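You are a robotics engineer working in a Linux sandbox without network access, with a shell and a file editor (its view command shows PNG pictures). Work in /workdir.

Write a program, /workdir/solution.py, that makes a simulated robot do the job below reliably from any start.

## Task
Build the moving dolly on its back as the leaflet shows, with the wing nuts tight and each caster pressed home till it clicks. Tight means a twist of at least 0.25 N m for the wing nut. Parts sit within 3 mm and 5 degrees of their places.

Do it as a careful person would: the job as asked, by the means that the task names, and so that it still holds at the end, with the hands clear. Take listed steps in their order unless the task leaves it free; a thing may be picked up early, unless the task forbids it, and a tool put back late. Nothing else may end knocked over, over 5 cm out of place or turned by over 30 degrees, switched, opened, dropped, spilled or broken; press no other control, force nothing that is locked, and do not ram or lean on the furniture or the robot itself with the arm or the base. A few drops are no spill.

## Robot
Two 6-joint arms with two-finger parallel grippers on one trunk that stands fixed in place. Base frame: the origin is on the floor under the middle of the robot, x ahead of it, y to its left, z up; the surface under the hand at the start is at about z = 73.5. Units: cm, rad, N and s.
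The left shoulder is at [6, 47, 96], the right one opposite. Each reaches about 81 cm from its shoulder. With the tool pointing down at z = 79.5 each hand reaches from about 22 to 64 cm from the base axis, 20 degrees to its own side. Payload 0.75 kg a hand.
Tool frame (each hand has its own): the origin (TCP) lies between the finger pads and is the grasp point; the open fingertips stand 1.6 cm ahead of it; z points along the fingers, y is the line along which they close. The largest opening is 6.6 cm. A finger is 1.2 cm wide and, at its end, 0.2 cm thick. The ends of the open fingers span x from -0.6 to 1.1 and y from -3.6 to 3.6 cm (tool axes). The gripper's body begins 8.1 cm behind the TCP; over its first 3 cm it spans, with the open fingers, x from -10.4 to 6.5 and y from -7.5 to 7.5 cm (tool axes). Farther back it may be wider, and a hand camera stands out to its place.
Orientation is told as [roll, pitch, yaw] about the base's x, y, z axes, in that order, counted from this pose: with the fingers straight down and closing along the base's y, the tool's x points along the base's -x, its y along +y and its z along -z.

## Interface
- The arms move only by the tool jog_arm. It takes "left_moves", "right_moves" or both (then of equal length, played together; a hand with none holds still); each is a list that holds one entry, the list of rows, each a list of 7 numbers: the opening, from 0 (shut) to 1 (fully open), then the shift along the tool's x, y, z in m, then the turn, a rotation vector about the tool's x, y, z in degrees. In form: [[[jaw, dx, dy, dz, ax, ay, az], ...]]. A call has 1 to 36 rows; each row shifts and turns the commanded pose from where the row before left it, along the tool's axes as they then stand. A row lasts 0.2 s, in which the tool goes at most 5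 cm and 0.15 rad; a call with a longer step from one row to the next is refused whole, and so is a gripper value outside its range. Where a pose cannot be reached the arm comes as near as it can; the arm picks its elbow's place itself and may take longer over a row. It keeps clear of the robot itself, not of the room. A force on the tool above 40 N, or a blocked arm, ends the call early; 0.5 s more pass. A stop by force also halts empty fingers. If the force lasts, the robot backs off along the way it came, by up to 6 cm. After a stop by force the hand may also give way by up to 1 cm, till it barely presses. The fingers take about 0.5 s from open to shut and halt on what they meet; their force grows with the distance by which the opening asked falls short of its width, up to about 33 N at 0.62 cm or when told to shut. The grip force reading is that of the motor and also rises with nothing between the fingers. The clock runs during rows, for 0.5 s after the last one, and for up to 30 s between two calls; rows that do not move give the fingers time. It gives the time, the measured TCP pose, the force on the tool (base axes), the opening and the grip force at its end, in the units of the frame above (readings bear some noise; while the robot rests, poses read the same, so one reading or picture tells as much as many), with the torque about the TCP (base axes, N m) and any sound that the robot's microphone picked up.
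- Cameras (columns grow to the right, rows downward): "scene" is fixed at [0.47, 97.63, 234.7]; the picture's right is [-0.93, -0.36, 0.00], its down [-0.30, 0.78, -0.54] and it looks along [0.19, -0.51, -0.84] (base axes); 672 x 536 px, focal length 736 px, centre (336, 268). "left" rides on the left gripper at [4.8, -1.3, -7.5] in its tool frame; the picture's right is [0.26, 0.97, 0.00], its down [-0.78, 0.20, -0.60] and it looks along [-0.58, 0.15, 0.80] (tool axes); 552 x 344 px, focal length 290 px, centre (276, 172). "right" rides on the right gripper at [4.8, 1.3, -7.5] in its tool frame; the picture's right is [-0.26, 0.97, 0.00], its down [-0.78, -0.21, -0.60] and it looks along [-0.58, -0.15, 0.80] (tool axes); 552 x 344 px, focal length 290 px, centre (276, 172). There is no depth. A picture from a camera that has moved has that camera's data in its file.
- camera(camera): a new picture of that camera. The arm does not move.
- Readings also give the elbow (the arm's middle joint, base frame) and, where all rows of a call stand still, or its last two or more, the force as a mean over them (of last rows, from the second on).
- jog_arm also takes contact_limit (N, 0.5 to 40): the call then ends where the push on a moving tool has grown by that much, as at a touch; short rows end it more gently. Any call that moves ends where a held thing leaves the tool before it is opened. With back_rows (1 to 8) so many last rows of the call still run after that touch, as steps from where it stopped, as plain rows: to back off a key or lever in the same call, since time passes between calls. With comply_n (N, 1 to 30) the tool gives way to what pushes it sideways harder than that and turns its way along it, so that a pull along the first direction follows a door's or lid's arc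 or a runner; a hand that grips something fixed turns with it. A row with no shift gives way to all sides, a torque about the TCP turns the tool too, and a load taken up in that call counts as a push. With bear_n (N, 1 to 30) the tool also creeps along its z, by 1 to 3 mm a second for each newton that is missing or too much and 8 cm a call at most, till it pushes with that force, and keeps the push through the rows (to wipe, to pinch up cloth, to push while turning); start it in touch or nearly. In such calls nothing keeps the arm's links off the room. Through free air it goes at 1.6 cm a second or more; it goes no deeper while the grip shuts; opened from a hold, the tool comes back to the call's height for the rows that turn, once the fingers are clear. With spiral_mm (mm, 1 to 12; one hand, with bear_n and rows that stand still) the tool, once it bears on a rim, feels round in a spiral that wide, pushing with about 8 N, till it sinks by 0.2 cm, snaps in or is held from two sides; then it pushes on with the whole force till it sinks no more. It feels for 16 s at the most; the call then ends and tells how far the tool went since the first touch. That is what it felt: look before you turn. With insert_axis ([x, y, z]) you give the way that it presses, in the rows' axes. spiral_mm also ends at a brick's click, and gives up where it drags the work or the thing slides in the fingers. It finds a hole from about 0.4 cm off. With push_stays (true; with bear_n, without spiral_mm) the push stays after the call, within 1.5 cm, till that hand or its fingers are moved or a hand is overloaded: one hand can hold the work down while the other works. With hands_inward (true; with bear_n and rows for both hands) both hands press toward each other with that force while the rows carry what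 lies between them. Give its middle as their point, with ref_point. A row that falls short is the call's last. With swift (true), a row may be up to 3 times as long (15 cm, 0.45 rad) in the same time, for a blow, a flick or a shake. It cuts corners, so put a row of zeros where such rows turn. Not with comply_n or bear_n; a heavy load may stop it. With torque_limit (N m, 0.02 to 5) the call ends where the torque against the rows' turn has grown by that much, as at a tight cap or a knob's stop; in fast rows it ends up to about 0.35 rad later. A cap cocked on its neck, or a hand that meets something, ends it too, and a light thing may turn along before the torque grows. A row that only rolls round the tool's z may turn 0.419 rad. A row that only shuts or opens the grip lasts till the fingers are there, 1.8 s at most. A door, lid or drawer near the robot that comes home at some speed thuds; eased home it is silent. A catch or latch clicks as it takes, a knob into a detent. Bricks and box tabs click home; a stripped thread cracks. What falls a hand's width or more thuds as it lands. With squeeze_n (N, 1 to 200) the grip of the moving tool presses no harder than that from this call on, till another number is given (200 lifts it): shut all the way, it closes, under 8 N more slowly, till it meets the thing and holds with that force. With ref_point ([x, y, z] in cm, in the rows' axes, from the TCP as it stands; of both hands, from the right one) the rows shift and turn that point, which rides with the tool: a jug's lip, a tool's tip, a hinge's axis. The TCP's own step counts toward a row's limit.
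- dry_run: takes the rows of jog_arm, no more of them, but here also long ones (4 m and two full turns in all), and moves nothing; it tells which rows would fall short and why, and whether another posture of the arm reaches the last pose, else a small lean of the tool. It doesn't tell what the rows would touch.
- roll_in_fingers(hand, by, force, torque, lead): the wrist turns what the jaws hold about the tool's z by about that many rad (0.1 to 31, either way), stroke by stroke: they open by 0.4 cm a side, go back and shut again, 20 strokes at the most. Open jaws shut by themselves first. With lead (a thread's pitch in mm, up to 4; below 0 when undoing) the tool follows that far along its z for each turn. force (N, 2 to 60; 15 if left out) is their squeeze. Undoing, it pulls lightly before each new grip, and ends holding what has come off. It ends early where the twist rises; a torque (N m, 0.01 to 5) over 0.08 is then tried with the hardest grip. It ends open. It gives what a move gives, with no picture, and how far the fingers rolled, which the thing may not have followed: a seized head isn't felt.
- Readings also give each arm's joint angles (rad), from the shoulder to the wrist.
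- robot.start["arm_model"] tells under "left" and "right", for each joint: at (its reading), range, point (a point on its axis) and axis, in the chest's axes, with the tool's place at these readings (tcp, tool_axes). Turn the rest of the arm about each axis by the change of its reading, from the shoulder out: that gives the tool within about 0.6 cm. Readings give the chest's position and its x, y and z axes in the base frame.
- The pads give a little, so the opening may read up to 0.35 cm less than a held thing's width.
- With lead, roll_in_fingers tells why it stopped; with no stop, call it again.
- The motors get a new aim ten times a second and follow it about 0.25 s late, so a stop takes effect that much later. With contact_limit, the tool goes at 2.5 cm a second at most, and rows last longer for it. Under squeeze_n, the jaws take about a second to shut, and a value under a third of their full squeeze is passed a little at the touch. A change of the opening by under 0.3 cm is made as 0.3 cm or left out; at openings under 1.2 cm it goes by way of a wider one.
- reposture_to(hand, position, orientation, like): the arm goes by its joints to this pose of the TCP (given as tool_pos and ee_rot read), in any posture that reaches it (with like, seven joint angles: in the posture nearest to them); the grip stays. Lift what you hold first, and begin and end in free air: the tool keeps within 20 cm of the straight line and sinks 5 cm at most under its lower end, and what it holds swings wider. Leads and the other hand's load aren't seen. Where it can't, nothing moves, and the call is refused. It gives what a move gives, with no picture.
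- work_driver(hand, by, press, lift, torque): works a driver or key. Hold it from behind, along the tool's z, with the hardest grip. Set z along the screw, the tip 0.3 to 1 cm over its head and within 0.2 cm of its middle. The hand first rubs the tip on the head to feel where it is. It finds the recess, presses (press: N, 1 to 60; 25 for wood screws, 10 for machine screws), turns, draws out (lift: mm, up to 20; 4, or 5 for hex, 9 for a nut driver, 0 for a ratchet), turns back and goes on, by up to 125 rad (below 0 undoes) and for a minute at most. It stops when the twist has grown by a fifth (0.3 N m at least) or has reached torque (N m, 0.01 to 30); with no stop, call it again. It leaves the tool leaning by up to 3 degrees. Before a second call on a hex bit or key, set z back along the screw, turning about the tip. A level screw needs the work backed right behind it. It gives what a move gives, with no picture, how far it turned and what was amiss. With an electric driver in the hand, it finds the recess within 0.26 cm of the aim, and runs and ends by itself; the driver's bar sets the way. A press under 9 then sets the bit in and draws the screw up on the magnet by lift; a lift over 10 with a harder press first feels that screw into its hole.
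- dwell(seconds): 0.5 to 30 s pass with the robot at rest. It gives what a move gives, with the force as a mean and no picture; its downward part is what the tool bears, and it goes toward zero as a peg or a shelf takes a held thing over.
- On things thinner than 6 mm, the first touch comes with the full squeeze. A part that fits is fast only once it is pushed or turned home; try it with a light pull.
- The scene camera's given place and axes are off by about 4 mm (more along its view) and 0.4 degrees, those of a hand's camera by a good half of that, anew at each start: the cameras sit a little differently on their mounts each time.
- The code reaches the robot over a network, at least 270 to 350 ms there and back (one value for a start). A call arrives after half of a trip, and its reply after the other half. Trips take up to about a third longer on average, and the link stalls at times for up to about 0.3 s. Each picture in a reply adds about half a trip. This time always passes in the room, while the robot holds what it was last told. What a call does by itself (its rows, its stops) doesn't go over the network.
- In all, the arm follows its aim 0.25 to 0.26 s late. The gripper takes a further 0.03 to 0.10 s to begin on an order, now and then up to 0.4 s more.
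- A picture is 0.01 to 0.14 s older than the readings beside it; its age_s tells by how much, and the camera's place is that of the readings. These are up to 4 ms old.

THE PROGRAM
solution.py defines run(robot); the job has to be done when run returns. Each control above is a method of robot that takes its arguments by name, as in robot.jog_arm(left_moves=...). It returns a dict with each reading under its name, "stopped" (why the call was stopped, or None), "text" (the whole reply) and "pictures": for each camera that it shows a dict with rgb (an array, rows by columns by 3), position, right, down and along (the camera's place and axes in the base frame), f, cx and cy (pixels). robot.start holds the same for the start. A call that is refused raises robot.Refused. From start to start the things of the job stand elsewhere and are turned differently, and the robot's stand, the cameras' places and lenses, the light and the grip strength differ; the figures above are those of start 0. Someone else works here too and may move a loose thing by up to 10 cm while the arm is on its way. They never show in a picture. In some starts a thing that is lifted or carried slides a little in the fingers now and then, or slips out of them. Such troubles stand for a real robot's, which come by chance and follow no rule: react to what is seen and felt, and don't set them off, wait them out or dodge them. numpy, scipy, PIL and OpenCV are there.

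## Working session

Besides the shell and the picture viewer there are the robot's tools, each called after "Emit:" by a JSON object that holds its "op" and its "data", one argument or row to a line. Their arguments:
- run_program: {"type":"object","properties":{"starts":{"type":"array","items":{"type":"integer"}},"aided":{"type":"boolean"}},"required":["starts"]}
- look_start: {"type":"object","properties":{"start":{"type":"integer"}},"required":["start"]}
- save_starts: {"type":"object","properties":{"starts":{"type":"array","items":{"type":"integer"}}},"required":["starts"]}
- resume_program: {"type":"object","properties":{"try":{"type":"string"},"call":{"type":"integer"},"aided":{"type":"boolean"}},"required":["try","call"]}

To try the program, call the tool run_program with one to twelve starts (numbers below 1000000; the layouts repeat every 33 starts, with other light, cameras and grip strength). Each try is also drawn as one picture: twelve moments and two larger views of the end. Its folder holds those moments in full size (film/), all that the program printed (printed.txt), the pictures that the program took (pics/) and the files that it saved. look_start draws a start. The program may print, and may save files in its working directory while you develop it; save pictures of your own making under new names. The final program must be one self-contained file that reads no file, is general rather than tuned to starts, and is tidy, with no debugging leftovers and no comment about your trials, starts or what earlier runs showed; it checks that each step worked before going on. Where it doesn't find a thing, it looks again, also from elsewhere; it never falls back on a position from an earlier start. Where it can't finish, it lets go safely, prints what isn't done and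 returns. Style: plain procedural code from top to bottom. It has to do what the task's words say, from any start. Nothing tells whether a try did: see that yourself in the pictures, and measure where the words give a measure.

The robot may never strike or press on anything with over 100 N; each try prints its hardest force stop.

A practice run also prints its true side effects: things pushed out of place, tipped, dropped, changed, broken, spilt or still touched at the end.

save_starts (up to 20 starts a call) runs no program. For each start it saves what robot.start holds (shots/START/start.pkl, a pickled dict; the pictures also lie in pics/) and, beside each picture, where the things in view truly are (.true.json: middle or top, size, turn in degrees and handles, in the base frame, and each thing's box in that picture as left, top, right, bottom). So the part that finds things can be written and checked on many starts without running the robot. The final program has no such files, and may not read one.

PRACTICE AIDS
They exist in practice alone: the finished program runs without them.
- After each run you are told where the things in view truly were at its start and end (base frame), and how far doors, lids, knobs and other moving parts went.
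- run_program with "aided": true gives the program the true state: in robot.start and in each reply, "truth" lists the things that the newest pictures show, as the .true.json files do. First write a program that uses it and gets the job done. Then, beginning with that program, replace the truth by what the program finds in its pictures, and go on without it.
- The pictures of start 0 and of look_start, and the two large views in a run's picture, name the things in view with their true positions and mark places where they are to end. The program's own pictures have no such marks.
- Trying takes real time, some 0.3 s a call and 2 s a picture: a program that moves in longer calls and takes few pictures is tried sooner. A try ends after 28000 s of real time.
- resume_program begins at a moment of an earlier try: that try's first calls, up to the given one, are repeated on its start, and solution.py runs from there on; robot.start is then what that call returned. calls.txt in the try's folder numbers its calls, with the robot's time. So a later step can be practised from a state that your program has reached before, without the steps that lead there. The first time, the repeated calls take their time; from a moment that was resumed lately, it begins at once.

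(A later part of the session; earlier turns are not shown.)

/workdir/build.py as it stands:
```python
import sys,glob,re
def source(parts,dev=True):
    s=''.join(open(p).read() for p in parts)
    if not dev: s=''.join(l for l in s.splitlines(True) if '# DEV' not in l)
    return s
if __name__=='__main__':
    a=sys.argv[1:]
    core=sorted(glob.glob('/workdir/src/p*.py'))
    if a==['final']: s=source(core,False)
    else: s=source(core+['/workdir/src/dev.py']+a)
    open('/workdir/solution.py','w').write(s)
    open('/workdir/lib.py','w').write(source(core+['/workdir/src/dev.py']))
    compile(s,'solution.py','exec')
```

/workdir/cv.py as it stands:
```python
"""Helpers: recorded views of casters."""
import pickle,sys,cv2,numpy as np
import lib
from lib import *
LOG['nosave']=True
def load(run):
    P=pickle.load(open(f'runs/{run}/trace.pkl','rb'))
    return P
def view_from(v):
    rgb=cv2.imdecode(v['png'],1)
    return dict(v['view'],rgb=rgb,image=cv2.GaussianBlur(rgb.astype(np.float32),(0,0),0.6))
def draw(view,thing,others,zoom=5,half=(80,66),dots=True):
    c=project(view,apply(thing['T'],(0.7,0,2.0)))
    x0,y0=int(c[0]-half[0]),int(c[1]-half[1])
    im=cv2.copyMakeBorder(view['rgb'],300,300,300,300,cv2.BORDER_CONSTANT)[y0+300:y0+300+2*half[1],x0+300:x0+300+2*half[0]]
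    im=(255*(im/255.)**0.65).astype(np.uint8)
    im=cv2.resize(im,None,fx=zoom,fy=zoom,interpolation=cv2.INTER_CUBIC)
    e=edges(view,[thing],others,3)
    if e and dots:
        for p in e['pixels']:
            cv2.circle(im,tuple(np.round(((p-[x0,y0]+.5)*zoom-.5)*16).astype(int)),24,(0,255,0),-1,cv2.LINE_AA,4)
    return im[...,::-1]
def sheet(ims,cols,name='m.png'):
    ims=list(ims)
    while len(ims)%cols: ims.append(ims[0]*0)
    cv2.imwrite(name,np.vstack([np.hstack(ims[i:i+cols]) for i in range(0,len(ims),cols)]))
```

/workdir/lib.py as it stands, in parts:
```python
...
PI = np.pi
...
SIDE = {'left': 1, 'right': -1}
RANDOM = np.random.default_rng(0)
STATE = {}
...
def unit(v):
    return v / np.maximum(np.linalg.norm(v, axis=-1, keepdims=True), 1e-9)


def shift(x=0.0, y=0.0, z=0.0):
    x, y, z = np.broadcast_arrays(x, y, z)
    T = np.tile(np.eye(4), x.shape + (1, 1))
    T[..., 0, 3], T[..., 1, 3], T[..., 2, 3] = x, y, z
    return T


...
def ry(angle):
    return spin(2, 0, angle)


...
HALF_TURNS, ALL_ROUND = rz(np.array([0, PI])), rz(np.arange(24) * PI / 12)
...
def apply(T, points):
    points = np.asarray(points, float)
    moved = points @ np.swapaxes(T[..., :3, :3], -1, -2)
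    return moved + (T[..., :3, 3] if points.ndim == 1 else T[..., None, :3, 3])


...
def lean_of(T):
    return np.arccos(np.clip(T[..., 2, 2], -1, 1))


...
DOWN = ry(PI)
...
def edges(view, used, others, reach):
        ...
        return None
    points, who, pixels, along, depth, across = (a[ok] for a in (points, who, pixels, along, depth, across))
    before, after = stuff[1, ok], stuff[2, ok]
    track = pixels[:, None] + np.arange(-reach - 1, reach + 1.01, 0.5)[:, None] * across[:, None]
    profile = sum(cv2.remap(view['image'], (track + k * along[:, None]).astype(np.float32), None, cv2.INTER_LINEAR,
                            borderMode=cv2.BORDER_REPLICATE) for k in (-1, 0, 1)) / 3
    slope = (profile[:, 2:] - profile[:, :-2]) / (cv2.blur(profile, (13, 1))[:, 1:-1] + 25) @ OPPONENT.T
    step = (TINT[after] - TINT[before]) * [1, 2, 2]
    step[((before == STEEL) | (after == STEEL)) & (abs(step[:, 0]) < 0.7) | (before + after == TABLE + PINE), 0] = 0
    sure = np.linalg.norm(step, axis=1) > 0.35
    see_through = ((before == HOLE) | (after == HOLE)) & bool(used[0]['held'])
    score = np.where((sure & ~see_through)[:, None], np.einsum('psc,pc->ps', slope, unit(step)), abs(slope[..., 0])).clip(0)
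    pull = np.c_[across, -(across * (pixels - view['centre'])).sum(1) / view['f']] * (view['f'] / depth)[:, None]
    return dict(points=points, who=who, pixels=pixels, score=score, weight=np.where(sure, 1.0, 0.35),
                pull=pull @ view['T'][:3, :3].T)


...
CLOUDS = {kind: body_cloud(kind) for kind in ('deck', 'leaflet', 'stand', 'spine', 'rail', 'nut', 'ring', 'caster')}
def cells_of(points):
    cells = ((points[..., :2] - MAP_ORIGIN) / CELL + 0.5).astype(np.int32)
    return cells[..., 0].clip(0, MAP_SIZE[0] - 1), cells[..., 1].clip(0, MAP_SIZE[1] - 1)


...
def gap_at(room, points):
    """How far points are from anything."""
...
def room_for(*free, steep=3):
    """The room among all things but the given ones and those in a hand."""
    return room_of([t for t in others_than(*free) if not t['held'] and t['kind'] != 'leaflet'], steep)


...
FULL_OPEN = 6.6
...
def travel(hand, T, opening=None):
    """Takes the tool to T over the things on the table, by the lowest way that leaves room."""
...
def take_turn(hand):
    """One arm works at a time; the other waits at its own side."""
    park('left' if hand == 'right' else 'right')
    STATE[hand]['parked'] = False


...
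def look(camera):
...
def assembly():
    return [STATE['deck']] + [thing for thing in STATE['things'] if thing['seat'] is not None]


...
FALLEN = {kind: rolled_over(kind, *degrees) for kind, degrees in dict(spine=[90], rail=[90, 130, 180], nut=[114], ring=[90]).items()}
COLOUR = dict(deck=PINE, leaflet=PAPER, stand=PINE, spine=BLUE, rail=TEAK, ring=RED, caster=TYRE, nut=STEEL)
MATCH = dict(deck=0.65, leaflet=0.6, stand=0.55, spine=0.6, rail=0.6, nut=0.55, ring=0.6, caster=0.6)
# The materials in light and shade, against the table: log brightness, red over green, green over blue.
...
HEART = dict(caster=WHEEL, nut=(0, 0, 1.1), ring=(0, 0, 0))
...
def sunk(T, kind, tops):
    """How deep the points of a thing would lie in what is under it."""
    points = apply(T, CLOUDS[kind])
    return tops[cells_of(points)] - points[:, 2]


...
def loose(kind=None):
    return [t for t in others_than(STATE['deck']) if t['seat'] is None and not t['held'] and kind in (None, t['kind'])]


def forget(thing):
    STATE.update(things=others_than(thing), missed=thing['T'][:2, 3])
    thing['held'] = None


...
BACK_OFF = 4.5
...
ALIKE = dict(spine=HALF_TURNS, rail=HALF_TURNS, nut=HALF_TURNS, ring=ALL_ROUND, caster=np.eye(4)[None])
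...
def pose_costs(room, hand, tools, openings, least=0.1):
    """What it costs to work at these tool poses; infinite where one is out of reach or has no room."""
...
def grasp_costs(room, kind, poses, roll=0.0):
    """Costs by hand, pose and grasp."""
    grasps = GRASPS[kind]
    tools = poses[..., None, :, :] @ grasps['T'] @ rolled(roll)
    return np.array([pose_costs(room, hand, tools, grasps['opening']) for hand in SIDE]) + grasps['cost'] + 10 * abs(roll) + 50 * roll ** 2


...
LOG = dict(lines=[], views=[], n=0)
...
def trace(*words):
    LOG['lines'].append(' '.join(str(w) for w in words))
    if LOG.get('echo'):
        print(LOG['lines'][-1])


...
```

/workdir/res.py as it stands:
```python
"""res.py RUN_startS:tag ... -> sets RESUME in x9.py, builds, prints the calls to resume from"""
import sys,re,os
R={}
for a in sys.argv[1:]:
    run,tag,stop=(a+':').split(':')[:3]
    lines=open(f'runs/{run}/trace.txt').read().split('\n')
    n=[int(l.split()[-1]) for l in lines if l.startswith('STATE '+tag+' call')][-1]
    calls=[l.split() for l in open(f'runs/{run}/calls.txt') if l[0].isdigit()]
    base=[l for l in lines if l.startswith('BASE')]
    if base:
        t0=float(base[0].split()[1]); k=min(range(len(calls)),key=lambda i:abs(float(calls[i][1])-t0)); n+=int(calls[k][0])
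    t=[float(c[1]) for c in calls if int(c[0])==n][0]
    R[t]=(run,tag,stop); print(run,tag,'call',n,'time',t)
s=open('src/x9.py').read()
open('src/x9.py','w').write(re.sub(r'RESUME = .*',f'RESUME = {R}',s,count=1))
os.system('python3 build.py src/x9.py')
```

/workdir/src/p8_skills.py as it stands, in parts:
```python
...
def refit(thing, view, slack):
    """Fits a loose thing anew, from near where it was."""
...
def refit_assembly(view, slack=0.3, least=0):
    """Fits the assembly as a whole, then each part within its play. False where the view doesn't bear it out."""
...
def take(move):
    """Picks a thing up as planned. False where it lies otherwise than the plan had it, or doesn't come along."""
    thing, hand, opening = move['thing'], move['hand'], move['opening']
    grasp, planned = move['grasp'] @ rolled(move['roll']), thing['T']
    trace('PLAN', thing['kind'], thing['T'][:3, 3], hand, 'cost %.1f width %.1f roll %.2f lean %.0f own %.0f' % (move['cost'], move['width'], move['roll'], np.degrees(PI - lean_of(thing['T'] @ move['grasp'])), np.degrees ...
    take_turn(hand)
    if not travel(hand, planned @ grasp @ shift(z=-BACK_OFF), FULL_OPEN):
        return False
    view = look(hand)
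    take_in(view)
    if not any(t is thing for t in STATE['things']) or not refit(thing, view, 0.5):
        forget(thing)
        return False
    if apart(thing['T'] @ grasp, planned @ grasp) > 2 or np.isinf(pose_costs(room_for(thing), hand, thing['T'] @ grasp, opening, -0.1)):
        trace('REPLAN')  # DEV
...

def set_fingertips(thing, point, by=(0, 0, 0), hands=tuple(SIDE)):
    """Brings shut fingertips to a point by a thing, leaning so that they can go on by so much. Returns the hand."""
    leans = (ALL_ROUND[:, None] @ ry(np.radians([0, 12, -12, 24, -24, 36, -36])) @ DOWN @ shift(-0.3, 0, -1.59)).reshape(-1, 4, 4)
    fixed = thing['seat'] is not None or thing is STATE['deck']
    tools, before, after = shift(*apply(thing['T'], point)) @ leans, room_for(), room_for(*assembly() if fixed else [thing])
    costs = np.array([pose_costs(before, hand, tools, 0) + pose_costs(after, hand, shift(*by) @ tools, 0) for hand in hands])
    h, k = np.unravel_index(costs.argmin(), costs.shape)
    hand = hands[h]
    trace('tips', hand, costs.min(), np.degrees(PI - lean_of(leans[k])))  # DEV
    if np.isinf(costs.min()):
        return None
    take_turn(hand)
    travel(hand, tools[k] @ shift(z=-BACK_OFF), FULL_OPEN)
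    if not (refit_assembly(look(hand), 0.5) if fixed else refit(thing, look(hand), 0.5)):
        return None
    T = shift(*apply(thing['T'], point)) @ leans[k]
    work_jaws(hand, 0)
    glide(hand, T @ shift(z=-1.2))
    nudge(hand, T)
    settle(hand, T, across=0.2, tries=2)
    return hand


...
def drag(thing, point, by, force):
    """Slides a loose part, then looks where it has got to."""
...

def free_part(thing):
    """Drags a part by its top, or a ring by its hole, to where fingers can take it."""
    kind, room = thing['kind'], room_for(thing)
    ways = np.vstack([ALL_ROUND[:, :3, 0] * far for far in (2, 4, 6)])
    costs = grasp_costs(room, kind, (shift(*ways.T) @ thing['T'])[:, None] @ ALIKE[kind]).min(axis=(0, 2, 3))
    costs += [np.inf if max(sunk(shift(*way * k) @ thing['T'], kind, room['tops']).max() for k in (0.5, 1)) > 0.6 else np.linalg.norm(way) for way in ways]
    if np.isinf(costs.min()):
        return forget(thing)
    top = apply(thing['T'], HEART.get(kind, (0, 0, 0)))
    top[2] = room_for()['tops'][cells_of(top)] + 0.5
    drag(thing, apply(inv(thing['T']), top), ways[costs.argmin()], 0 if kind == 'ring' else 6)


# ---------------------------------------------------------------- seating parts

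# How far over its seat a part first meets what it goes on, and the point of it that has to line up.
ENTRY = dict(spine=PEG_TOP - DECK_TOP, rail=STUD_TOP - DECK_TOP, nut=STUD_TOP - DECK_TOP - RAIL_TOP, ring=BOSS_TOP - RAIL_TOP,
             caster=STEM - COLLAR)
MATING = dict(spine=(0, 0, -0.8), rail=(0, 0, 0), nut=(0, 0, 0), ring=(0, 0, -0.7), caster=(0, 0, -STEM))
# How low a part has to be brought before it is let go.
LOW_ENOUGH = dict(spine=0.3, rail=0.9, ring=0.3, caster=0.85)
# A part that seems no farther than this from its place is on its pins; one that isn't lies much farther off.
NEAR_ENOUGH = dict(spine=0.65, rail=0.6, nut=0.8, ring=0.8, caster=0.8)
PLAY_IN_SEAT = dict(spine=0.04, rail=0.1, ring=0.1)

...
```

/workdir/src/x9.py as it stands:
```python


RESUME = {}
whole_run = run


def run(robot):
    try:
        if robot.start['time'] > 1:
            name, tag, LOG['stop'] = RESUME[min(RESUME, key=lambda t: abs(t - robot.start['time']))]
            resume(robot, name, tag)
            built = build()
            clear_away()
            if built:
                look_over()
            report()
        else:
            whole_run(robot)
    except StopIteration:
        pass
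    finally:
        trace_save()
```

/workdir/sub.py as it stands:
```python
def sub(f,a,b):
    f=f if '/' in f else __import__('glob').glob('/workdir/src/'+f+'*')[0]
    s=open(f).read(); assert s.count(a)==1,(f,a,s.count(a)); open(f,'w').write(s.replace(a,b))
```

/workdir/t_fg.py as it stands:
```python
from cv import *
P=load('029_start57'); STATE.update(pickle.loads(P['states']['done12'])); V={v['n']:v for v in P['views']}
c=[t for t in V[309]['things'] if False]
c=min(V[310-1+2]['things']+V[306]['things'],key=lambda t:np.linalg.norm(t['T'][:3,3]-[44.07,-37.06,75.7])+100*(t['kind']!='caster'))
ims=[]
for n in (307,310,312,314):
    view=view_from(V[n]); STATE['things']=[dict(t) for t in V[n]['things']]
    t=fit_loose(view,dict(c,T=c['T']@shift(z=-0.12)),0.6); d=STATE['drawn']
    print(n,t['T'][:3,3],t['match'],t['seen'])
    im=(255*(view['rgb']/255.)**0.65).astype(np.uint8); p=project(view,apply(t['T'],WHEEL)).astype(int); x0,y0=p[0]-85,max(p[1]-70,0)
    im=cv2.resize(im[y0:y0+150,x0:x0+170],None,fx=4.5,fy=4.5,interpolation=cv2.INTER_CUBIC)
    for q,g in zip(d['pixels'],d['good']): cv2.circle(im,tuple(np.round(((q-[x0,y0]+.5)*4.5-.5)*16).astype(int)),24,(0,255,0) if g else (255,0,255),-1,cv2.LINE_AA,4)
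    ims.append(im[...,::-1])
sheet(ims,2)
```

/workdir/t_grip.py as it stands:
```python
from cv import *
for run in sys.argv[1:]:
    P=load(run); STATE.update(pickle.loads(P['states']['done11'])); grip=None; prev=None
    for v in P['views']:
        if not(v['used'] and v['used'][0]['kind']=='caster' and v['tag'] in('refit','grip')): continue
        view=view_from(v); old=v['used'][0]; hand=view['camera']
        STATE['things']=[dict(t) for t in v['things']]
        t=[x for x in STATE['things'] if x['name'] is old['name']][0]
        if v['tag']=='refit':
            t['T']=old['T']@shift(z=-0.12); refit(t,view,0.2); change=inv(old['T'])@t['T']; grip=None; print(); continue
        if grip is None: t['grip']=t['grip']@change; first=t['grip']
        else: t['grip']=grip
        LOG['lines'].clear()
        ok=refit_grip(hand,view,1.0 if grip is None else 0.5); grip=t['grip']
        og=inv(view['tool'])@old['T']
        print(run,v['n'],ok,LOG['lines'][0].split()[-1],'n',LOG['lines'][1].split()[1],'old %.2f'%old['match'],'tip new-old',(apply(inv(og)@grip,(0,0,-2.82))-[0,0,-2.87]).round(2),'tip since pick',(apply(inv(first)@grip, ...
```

View /workdir/m.png

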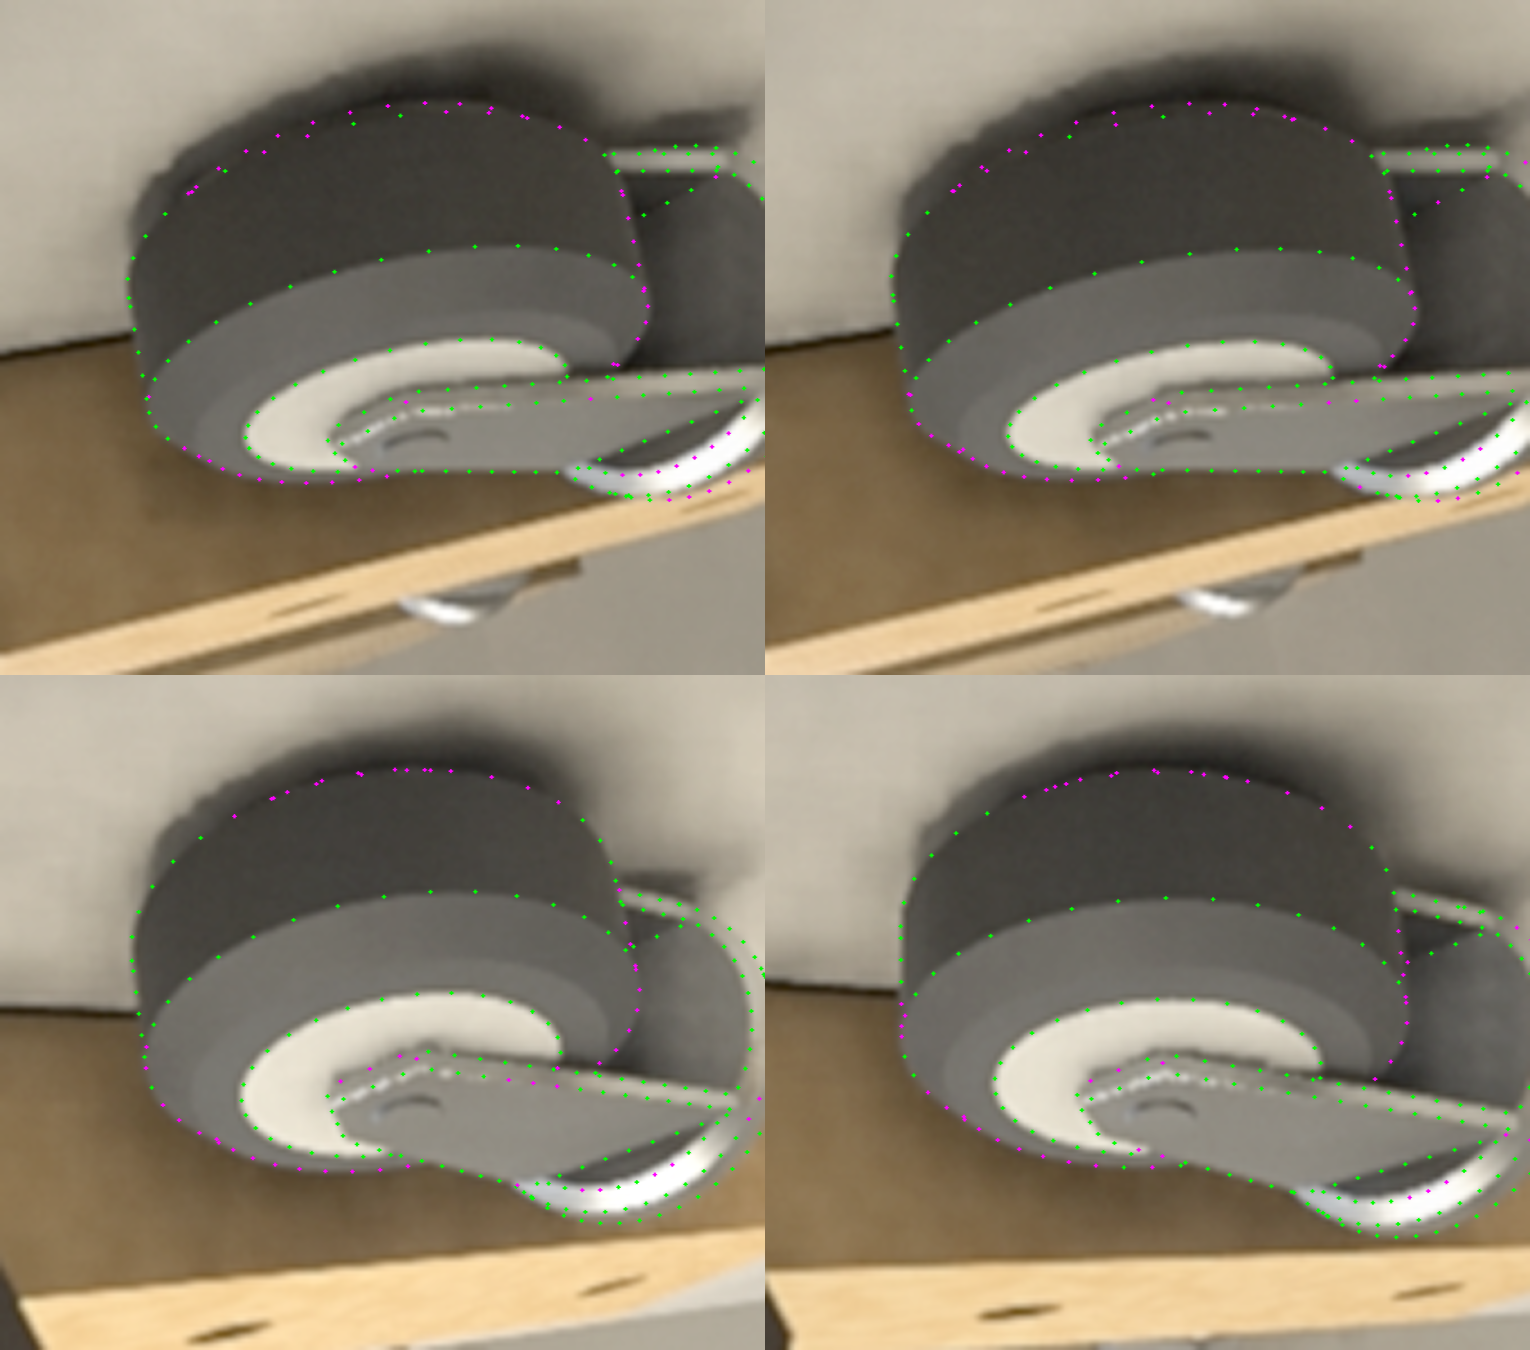

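```bash
cd /workdir && cat > e4.py <<'EOF'
from sub import sub
sub('p3',"(abs(step[:, 0]) < 0.7)","(abs(step[:, 0]) < 0.9)")
sub('p6b',"ring=0.6, caster=0.6)","ring=0.6, caster=0.54)")
s=open('src/p8_skills.py').read()
a=s.index("def set_fingertips"); b=s.index("    take_turn(hand)\n    travel(hand, tools[k]")
s=s[:a]+'''TIP_LEANS = (ALL_ROUND[:, None] @ ry(np.radians([0, 12, -12, 24, -24, 36, -36])) @ DOWN @ shift(-0.3, 0, -1.59)).reshape(-1, 4, 4)


def is_fixed(thing):
    return thing['seat'] is not None or thing is STATE['deck']


def fingertip_costs(thing, points, ways, hands=tuple(SIDE)):
    """Costs by hand, point and lean of having shut fingertips at points by a thing, and of going on from there."""
    tools = shift(*apply(thing['T'], points).T)[:, None] @ TIP_LEANS
    before, after = room_for(), room_for(*assembly() if is_fixed(thing) else [thing])
    return np.array([pose_costs(before, hand, tools, 0) + pose_costs(after, hand, shift(*np.transpose(ways))[:, None] @ tools, 0) for hand in hands])


def set_fingertips(thing, point, by=(0, 0, 0), hands=tuple(SIDE)):
    """Brings shut fingertips to a point by a thing, leaning so that they can go on by so much. Returns the hand."""
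    costs = fingertip_costs(thing, [point], [by], hands)[:, 0]
    h, k = np.unravel_index(costs.argmin(), costs.shape)
    hand = hands[h]
    trace('tips', hand, costs.min(), np.degrees(PI - lean_of(TIP_LEANS[k])))  # DEV
    if np.isinf(costs.min()):
        return None
'''+s[b:]
open('src/p8_skills.py','w').write(s)
sub('p8',"""    travel(hand, tools[k] @ shift(z=-BACK_OFF), FULL_OPEN)
    if not (refit_assembly(look(hand), 0.5) if fixed else refit(thing, look(hand), 0.5)):
        return None
    T = shift(*apply(thing['T'], point)) @ leans[k]
""","""    travel(hand, shift(*apply(thing['T'], point)) @ TIP_LEANS[k] @ shift(z=-BACK_OFF), FULL_OPEN)
    if not (refit_assembly(look(hand), 0.5) if is_fixed(thing) else refit(thing, look(hand), 0.5)):
        return None
    T = shift(*apply(thing['T'], point)) @ TIP_LEANS[k]
""")
s=open('src/p8_skills.py').read()
a=s.index("def free_part"); b=s.index("# ---------------------------------------------------------------- seating parts")
s=s[:a]+'''def free_part(thing):
    """Slides a part to where fingers can take it: pushed from behind, or else dragged by its top, a ring by its hole."""
    kind, room = thing['kind'], room_for(thing)
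    ways = np.vstack([ALL_ROUND[:, :3, 0] * far for far in (2, 4, 6)])
    costs = grasp_costs(room, kind, (shift(*ways.T) @ thing['T'])[:, None] @ ALIKE[kind]).min(axis=(0, 2, 3))
    if kind in FALLEN and lean_of(thing['T']) > 0.5 and np.isinf(costs.min()):
        costs = 20 - 3 * gap_at(room, thing['T'][:3, 3] + ways + [0, 0, 1]).clip(max=5)
    costs += [np.inf if max(sunk(shift(*way * k) @ thing['T'], kind, room['tops']).max() for k in (0.5, 1)) > 0.6 else np.linalg.norm(way) for way in ways]
    heart, points = apply(thing['T'], HEART.get(kind, (0, 0, 0))), apply(thing['T'], CLOUDS[kind])
    behind = heart + unit(ways) * (((points - heart) @ unit(ways).T).min(axis=0) - 0.7)[:, None]
    behind[:, 2] = points[:, 2].min() + 0.45
    behind, pushes = apply(inv(thing['T']), behind), ways + 0.7 * unit(ways)
    push_costs = costs + fingertip_costs(thing, behind, pushes).min(axis=(0, 2)) + RANDOM.uniform(0, 3, len(ways))
    trace('free', kind, costs.min(), push_costs.min(), ways[costs.argmin()], ways[push_costs.argmin()])  # DEV
    if np.isinf(costs.min()):
        forget(thing)
    elif np.isfinite(push_costs.min()) and kind != 'ring':
        drag(thing, behind[push_costs.argmin()], pushes[push_costs.argmin()], 0)
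    else:
        top = np.r_[heart[:2], room_for()['tops'][cells_of(heart)] + 0.5]
        drag(thing, apply(inv(thing['T']), top), ways[costs.argmin()], 0 if kind == 'ring' else 6)


'''+s[b:]
open('src/p8_skills.py','w').write(s)
EOF
python3 e4.py && python3 build.py src/x9.py && python3 t_fg.py && cat > t_free.py <<'EOF'
from cv import *
P=load('029_start85'); STATE.update(pickle.loads(P['states']['done6'])); LOG['echo']=True
L=open('runs/029_start85/trace.txt').read().split('\n')
V={v['n']:v for v in P['views']}
lib.drag=lambda t,p,by,f: print('   DRAG',apply(t['T'],p),by,f)
n=0
for l in L:
    if l.startswith('view'): n=int(l.split()[1])
    if l.startswith('STUCK'):
        print(l)
        STATE['things']=[dict(t) for t in V[n+1]['things']]; STATE['deck']=[t for t in STATE['things'] if t['kind']=='deck'][0]
        c=loose('nut')
        if c: print(c[0]['T'][:3,3],lean_of(c[0]['T']),apply(inv(STATE['deck']['T']),c[0]['T'][:3,3])); free_part(c[0])
EOF
python3 t_free.py
```

```text
307 [ 44.28 -37.34  75.65] 0.691515796947107 140.85
310 [ 44.27 -37.34  75.68] 0.6799148332150461 140.89999999999998
312 [ 44.21 -37.33  75.63] 0.7277946639648767 148.05
314 [ 44.25 -37.33  75.63] 0.7297843665768196 148.39999999999998
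STUCK nut [52.98 -2.51 77.07]
[52.98 -2.51 77.07] 1.9221830094457355 [11.2   8.11  3.63]
free nut 4.421825894161129 12.325453307680007 [-0.52  1.93  0.  ] [ 3.86 -1.04  0.  ]
   DRAG [49.63 -2.66 76.41] [ 4.54 -1.22  0.  ] 0
STUCK nut [53.39 -2.37 76.38]
[53.39 -2.37 76.38] 1.9147546633173442 [11.    8.49  2.94]
free nut 5.1907819785142895 13.56394361833394 [0. 2. 0.] [1.93 0.52 0.  ]
   DRAG [50.11 -4.06 75.72] [2.61 0.7  0.  ] 0
STUCK nut [52.86 -2.03 76.35]
STUCK nut [53.   -2.17 76.51]
[53.   -2.17 76.51] 2.007377384291158 [10.87  8.07  3.07]
free nut 7.961467712292636 16.602712730967905 [1.04 3.86 0.  ] [3.46 2.   0.  ]
   DRAG [50.19 -3.55 75.76] [4.07 2.35 0.  ] 0
STUCK nut [53.07 -2.18 76.54]
[53.07 -2.18 76.54] 1.9612890820816375 [10.86  8.15  3.1 ]
free nut 6.982454905289211 15.098426688614499 [-0.52  1.93  0.  ] [1.41 1.41 0.  ]
   DRAG [50.27 -4.27 75.86] [1.91 1.91 0.  ] 0
STUCK nut [53.17 -2.05 76.52]
STUCK nut [53.3  -2.21 76.49]
[53.3  -2.21 76.49] 1.9983522902443396 [10.86  8.38  3.05]
free nut 6.789718690144413 19.0550134326409 [0. 2. 0.] [1.41 1.41 0.  ]
   DRAG [50.39 -4.3  75.74] [1.91 1.91 0.  ] 0
STUCK nut [53.37 -1.73 76.43]
[53.37 -1.73 76.43] 2.018013362584492 [10.37  8.37  2.99]
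free nut 7.334834478145412 17.698821877653543 [-2.    3.46  0.  ] [3.  5.2 0. ]
   DRAG [50.89 -4.36 75.69] [3.35 5.8  0.  ] 0
STUCK nut [53.57 -0.26 76.5 ]
```

```bash
cd /workdir && cat > e5.py <<'EOF'
from sub import sub
sub('p8',"""    if kind in FALLEN and lean_of(thing['T']) > 0.5 and np.isinf(costs.min()):
        costs = 20 - 3 * gap_at(room, thing['T'][:3, 3] + ways + [0, 0, 1]).clip(max=5)
""","""    if np.isinf(costs.min()):
        costs = 3 * np.linalg.norm(abs(thing['T'][:3, 3] + ways)[:, :2] - HANDY_SPOT, axis=1)
""")
sub('p8',"""SQUEEZE = dict(spine=200, rail=200, nut=200, ring=4, caster=200)
""","""SQUEEZE = dict(spine=200, rail=200, nut=200, ring=4, caster=200)
HANDY_SPOT = (36, 28)
""")
EOF
python3 e5.py && python3 res.py && python3 t_free.py | head -5 && python3 t_grip.py 029_start66 | head -30 | cut -c1-140
```

```text
STUCK nut [52.98 -2.51 77.07]
[52.98 -2.51 77.07] 1.9221830094457355 [11.2   8.11  3.63]
free nut 4.421825894161129 12.325453307680007 [-0.52  1.93  0.  ] [ 3.86 -1.04  0.  ]
   DRAG [49.63 -2.66 76.41] [ 4.54 -1.22  0.  ] 0
STUCK nut [53.39 -2.37 76.38]


029_start66 154 True 0.94/123 n 1 old 0.78 tip new-old [ 0.07 -0.03 -0.1 ] tip since pick [-0.1   0.   -0.04] turn [0.005, 0.007, -0.004]
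029_start66 155 True 0.98/108 n 1 old 0.84 tip new-old [ 0.09  0.   -0.1 ] tip since pick [-0.09 -0.02 -0.04] turn [0.001, 0.006, -0.003]



029_start66 242 True 0.92/94 n 1 old 0.87 tip new-old [ 0.03 -0.03 -0.14] tip since pick [ 0.   -0.07 -0.02] turn [-0.005, -0.001, -0.003]
029_start66 243 True 0.97/104 n 19 old 0.78 tip new-old [-0.39  0.04 -0.06] tip since pick [-0.46 -0.07 -0.08] turn [-0.005, 0.072, -0.008]
029_start66 245 True 0.97/106 n 1 old 0.79 tip new-old [-0.38  0.04 -0.08] tip since pick [-0.46 -0.07 -0.1 ] turn [-0.004, 0.07, -0.009]
029_start66 247 True 0.95/117 n 1 old 0.77 tip new-old [ 0.13 -0.01 -0.19] tip since pick [-0.59 -0.17  0.01] turn [-0.019, 0.088, -0.01]
029_start66 249 True 0.94/106 n 19 old 0.80 tip new-old [-0.07 -0.   -0.12] tip since pick [-0.87 -0.19  0.18] turn [-0.022, 0.134, -0.003]
029_start66 251 True 0.95/109 n 1 old 0.81 tip new-old [-0.08 -0.01 -0.11] tip since pick [-0.88 -0.19  0.19] turn [-0.025, 0.135, -0.007]
029_start66 253 True 0.90/117 n 1 old 0.85 tip new-old [ 0.   -0.01 -0.13] tip since pick [-0.92 -0.18  0.21] turn [-0.026, 0.142, -0.01]



029_start66 263 True 0.98/64 n 1 old 0.78 tip new-old [ 0.17  0.06 -0.14] tip since pick [-0.04 -0.06  0.1 ] turn [-0.005, 0.003, 0.002]
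029_start66 264 True 0.92/80 n 19 old 0.85 tip new-old [ 0.54 -0.02 -0.2 ] tip since pick [ 0.44 -0.31 -0.74] turn [-0.051, -0.038, -0.014]
029_start66 266 True 0.92/82 n 1 old 0.80 tip new-old [ 0.55 -0.02 -0.21] tip since pick [ 0.44 -0.31 -0.74] turn [-0.051, -0.039, -0.014]
029_start66 268 True 0.93/93 n 1 old 0.85 tip new-old [ 0.57 -0.01 -0.2 ] tip since pick [ 0.48 -0.21 -0.75] turn [-0.034, -0.043, -0.011]


029_start66 275 True 0.94/100 n 1 old 0.77 tip new-old [ 0.11 -0.05  0.01] tip since pick [ 0.01 -0.    0.02] turn [0.006, 0.002, -0.003]
029_start66 276 True 0.97/68 n 19 old 0.74 tip new-old [ 0.1   0.04 -0.07] tip since pick [-0.63 -0.45  0.32] turn [-0.043, 0.12, 0.042]



029_start66 281 True 0.92/81 n 1 old 0.78 tip new-old [ 0.23 -0.05 -0.06] tip since pick [-0.11  0.   -0.04] turn [0.003, 0.009, -0.001]
029_start66 282 True 0.96/103 n 1 old 0.79 tip new-old [ 0.24 -0.1  -0.07] tip since pick [-0.14  0.02 -0.04] turn [0.004, 0.011, -0.008]
```

Emit:
{"op": "run_program", "data": {
  "starts": [43,51,53,58],
  "aided": true
}}

```text
start 43: the program ran to its end; ended at 1757 s after 887 calls; force stops 0; side effects: none; picture: runs/030_start43/film.png
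truly, at the start (base frame, cm): dolly deck middle [42.5, 3.1, 76.1], turned -87.0 degrees; dolly spine middle [22.8, 3.7, 74.3], turned -94.0 degrees; dolly rail middle [36.7, 48.5, 75.7], turned 106.0 degrees; dolly rail middle [51.3, 34.4, 75.7], turned -100.0 degrees; bumper ring middle [54.7, -48.6, 74.2], turned 141.0 degrees; bumper ring middle [24.8, -27.6, 74.2], turned 119.0 degrees; bumper ring middle [52.4, -28.2, 74.2], turned -137.0 degrees; bumper ring middle [73.8, -31.9, 74.2], turned -101.0 degrees; wing nut middle [37.6, -20.7, 74.7], turned -67.0 degrees; stem caster middle [28.2, -37.9, 78.5], turned -57.0 degrees; wing nut middle [25.0, -18.3, 74.7], turned -168.0 degrees; stem caster middle [37.0, -27.0, 75.1], turned 95.0 degrees; wing nut middle [60.9, -28.2, 74.7], turned 158.0 degrees; stem caster middle [27.8, -46.6, 75.1], turned -83.0 degrees; wing nut middle [38.0, -49.4, 74.7], turned -7.0 degrees; stem caster middle [53.6, -37.0, 78.6], turned 90.0 degrees
truly, at the end (base frame, cm): dolly deck middle [42.6, 3.1, 76.1], turned -88.0 degrees; dolly spine middle [42.7, 3.1, 76.1], turned -88.0 degrees; dolly rail middle [42.0, 19.7, 77.5], turned 92.0 degrees; dolly rail middle [43.3, -13.6, 77.5], turned -88.0 degrees; bumper ring middle [53.6, -13.2, 78.8], turned -87.0 degrees; bumper ring middle [52.4, 20.2, 78.8], turned 23.0 degrees; bumper ring middle [33.0, -13.9, 78.8], turned 73.0 degrees; bumper ring middle [31.7, 19.2, 78.8], turned 165.0 degrees; wing nut middle [47.5, -13.3, 79.3], turned 63.0 degrees; stem caster middle [32.8, -15.0, 81.4], turned -103.0 degrees; wing nut middle [46.1, 19.9, 79.3], turned 39.0 degrees; stem caster middle [53.3, 20.2, 81.4], turned 4.0 degrees; wing nut middle [37.7, 19.5, 79.3],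 turned 166.0 degrees; stem caster middle [32.6, 18.8, 81.4], turned -27.0 degrees; wing nut middle [39.1, -13.7, 79.3], turned 82.0 degrees; stem caster middle [52.7, -13.7, 81.4], turned -147.0 degrees
The dolly is built.

start 51: the program ran to its end; ended at 1911 s after 917 calls; force stops 1, the hardest at 40 N; side effects: none; picture: runs/030_start51/film.png
truly, at the start (base frame, cm): dolly deck middle [44.5, 5.8, 76.1], turned -92.0 degrees; dolly spine middle [23.2, 3.7, 74.3], turned -95.0 degrees; dolly rail middle [43.3, 31.8, 75.7], turned -90.0 degrees; dolly rail middle [53.9, 47.1, 75.7], turned 103.0 degrees; bumper ring middle [41.0, -20.3, 74.2], turned 1.0 degrees; bumper ring middle [36.5, -29.5, 74.2], turned -100.0 degrees; bumper ring middle [58.5, -47.7, 74.2], turned -67.0 degrees; bumper ring middle [55.0, -28.9, 74.2], turned -83.0 degrees; wing nut middle [47.7, -24.2, 74.7], turned 115.0 degrees; stem caster middle [26.8, -48.7, 75.1], turned -97.0 degrees; wing nut middle [26.8, -19.5, 74.7], turned 107.0 degrees; stem caster middle [65.4, -38.2, 75.1], turned 81.0 degrees; wing nut middle [67.4, -24.3, 74.7], turned 96.0 degrees; stem caster middle [47.3, -34.1, 78.5], turned 3.0 degrees; wing nut middle [57.3, -21.6, 74.7], turned -67.0 degrees; stem caster middle [34.6, -48.8, 75.1], turned -46.0 degrees
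truly, at the end (base frame, cm): dolly deck middle [44.7, 5.8, 76.1], turned -93.0 degrees; dolly spine middle [44.7, 5.8, 76.1], turned 88.0 degrees; dolly rail middle [45.5, 22.4, 77.5], turned 87.0 degrees; dolly rail middle [44.0, -10.8, 77.5], turned 88.0 degrees; bumper ring middle [54.2, -11.2, 78.8], turned 76.0 degrees; bumper ring middle [55.9, 21.8, 78.8], turned -66.0 degrees; bumper ring middle [33.7, -10.5, 78.8], turned 57.0 degrees; bumper ring middle [35.3, 22.9, 78.8], turned 24.0 degrees; wing nut middle [48.2, -11.0, 79.3], turned 73.0 degrees; stem caster middle [55.1, 22.6, 81.4], turned 133.0 degrees; wing nut middle [39.8, -10.6, 79.3], turned 62.0 degrees; stem caster middle [36.0, 22.4, 81.4], turned -33.0 degrees; wing nut middle [41.2, 22.6, 79.3], turned 1.0 degrees; stem caster middle [54.2, -12.2, 81.4], turned -93.0 degrees; wing nut middle [49.6, 22.2, 79.3], turned 7.0 degrees; stem caster middle [32.9, -11.1, 81.4], turned -137.0 degrees
The dolly is built.

start 53: the program ran to its end; ended at 1818 s after 838 calls; force stops 0; side effects: none; picture: runs/030_start53/film.png
truly, at the start (base frame, cm): dolly deck middle [42.6, 0.7, 76.1], turned -84.0 degrees; dolly spine middle [21.7, 2.2, 74.3], turned -90.0 degrees; dolly rail middle [42.0, 25.0, 75.7], turned -90.0 degrees; dolly rail middle [42.0, 46.0, 75.7], turned -4.0 degrees; bumper ring middle [47.2, -55.1, 74.2], turned -43.0 degrees; bumper ring middle [27.5, -31.0, 74.2], turned 94.0 degrees; bumper ring middle [70.4, -27.8, 74.2], turned -86.0 degrees; bumper ring middle [56.7, -28.7, 74.2], turned -64.0 degrees; wing nut middle [44.9, -25.6, 74.7], turned 134.0 degrees; stem caster middle [25.7, -41.3, 75.2], turned 165.0 degrees; wing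 nut middle [23.5, -52.7, 74.7], turned -175.0 degrees; stem caster middle [27.0, -25.5, 75.6], turned -29.0 degrees; wing nut middle [65.5, -35.7, 74.7], turned 59.0 degrees; stem caster middle [64.6, -51.1, 75.1], turned -101.0 degrees; wing nut middle [37.6, -23.9, 74.7], turned -47.0 degrees; stem caster middle [53.6, -42.0, 78.6], turned 90.0 degrees
truly, at the end (base frame, cm): dolly deck middle [42.4, 0.5, 76.1], turned -85.0 degrees; dolly spine middle [42.4, 0.5, 76.1], turned -85.0 degrees; dolly rail middle [43.9, -16.1, 77.5], turned 95.0 degrees; dolly rail middle [41.0, 16.9, 77.5], turned 96.0 degrees; bumper ring middle [33.6, -17.1, 78.8], turned -37.0 degrees; bumper ring middle [51.2, 17.9, 78.8], turned 154.0 degrees; bumper ring middle [30.6, 15.9, 78.8], turned -56.0 degrees; bumper ring middle [54.2, -15.1, 78.8], turned -26.0 degrees; wing nut middle [48.2, -15.7, 79.3], turned -90.0 degrees; stem caster middle [31.3, 15.2, 81.4], turned -51.0 degrees; wing nut middle [45.1, 17.4, 79.3], turned 166.0 degrees; stem caster middle [51.1, 18.9, 81.4], turned 96.0 degrees; wing nut middle [36.7, 16.6, 79.3], turned 23.0 degrees; stem caster middle [33.0, -17.9, 81.4], turned -129.0 degrees; wing nut middle [39.8, -16.5, 79.3], turned 115.0 degrees; stem caster middle [53.5, -16.0, 81.4], turned -129.0 degrees
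The dolly is built.

start 58: the program ran to its end; ended at 1852 s after 886 calls; force stops 0; side effects: none; picture: runs/030_start58/film.png
truly, at the start (base frame, cm): dolly deck middle [40.8, 4.9, 76.1], turned -88.0 degrees; dolly spine middle [22.0, -2.1, 74.3], turned -90.0 degrees; dolly rail middle [39.0, 29.3, 75.7], turned -87.0 degrees; dolly rail middle [34.6, 46.0, 75.7], turned 59.0 degrees; bumper ring middle [23.8, -28.9, 74.2], turned -120.0 degrees; bumper ring middle [53.0, -20.6, 74.2], turned 89.0 degrees; bumper ring middle [42.5, -49.4, 74.2], turned -75.0 degrees; bumper ring middle [53.9, -28.4, 74.2], turned -89.0 degrees; wing nut middle [63.7, -23.9, 74.7], turned 105.0 degrees; stem caster middle [31.4, -37.0, 78.6], turned 90.0 degrees; wing nut middle [71.7, -34.8, 74.7], turned -71.0 degrees; stem caster middle [25.6, -42.5, 75.1], turned -35.0 degrees; wing nut middle [32.6, -20.2, 74.7], turned 179.0 degrees; stem caster middle [31.0, -49.2, 75.1], turned 85.0 degrees; wing nut middle [63.1, -37.0, 74.7], turned 104.0 degrees; stem caster middle [42.2, -34.0, 77.5], turned -118.0 degrees
truly, at the end (base frame, cm): dolly deck middle [40.4, 4.9, 76.1], turned -87.0 degrees; dolly spine middle [40.5, 4.9, 76.1], turned -88.0 degrees; dolly rail middle [41.1, -11.7, 77.5], turned -87.0 degrees; dolly rail middle [39.7, 21.5, 77.5], turned 93.0 degrees; bumper ring middle [29.4, 21.0, 78.8], turned -14.0 degrees; bumper ring middle [30.7, -12.2, 78.8], turned -151.0 degrees; bumper ring middle [49.9, 21.9, 78.8], turned -39.0 degrees; bumper ring middle [51.5, -11.2, 78.8], turned 20.0 degrees; wing nut middle [43.9, 21.7, 79.3], turned -177.0 degrees; stem caster middle [50.7, -11.9, 81.4], turned -133.0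 degrees; wing nut middle [35.5, 21.3, 79.3], turned -169.0 degrees; stem caster middle [28.4, 20.7, 81.4], turned -160.0 degrees; wing nut middle [45.4, -11.5, 79.3], turned -80.0 degrees; stem caster middle [49.4, 22.9, 81.4], turned 123.0 degrees; wing nut middle [37.0, -11.9, 79.3], turned -103.0 degrees; stem caster middle [30.6, -13.2, 81.4], turned -102.0 degrees
The dolly is built.
```

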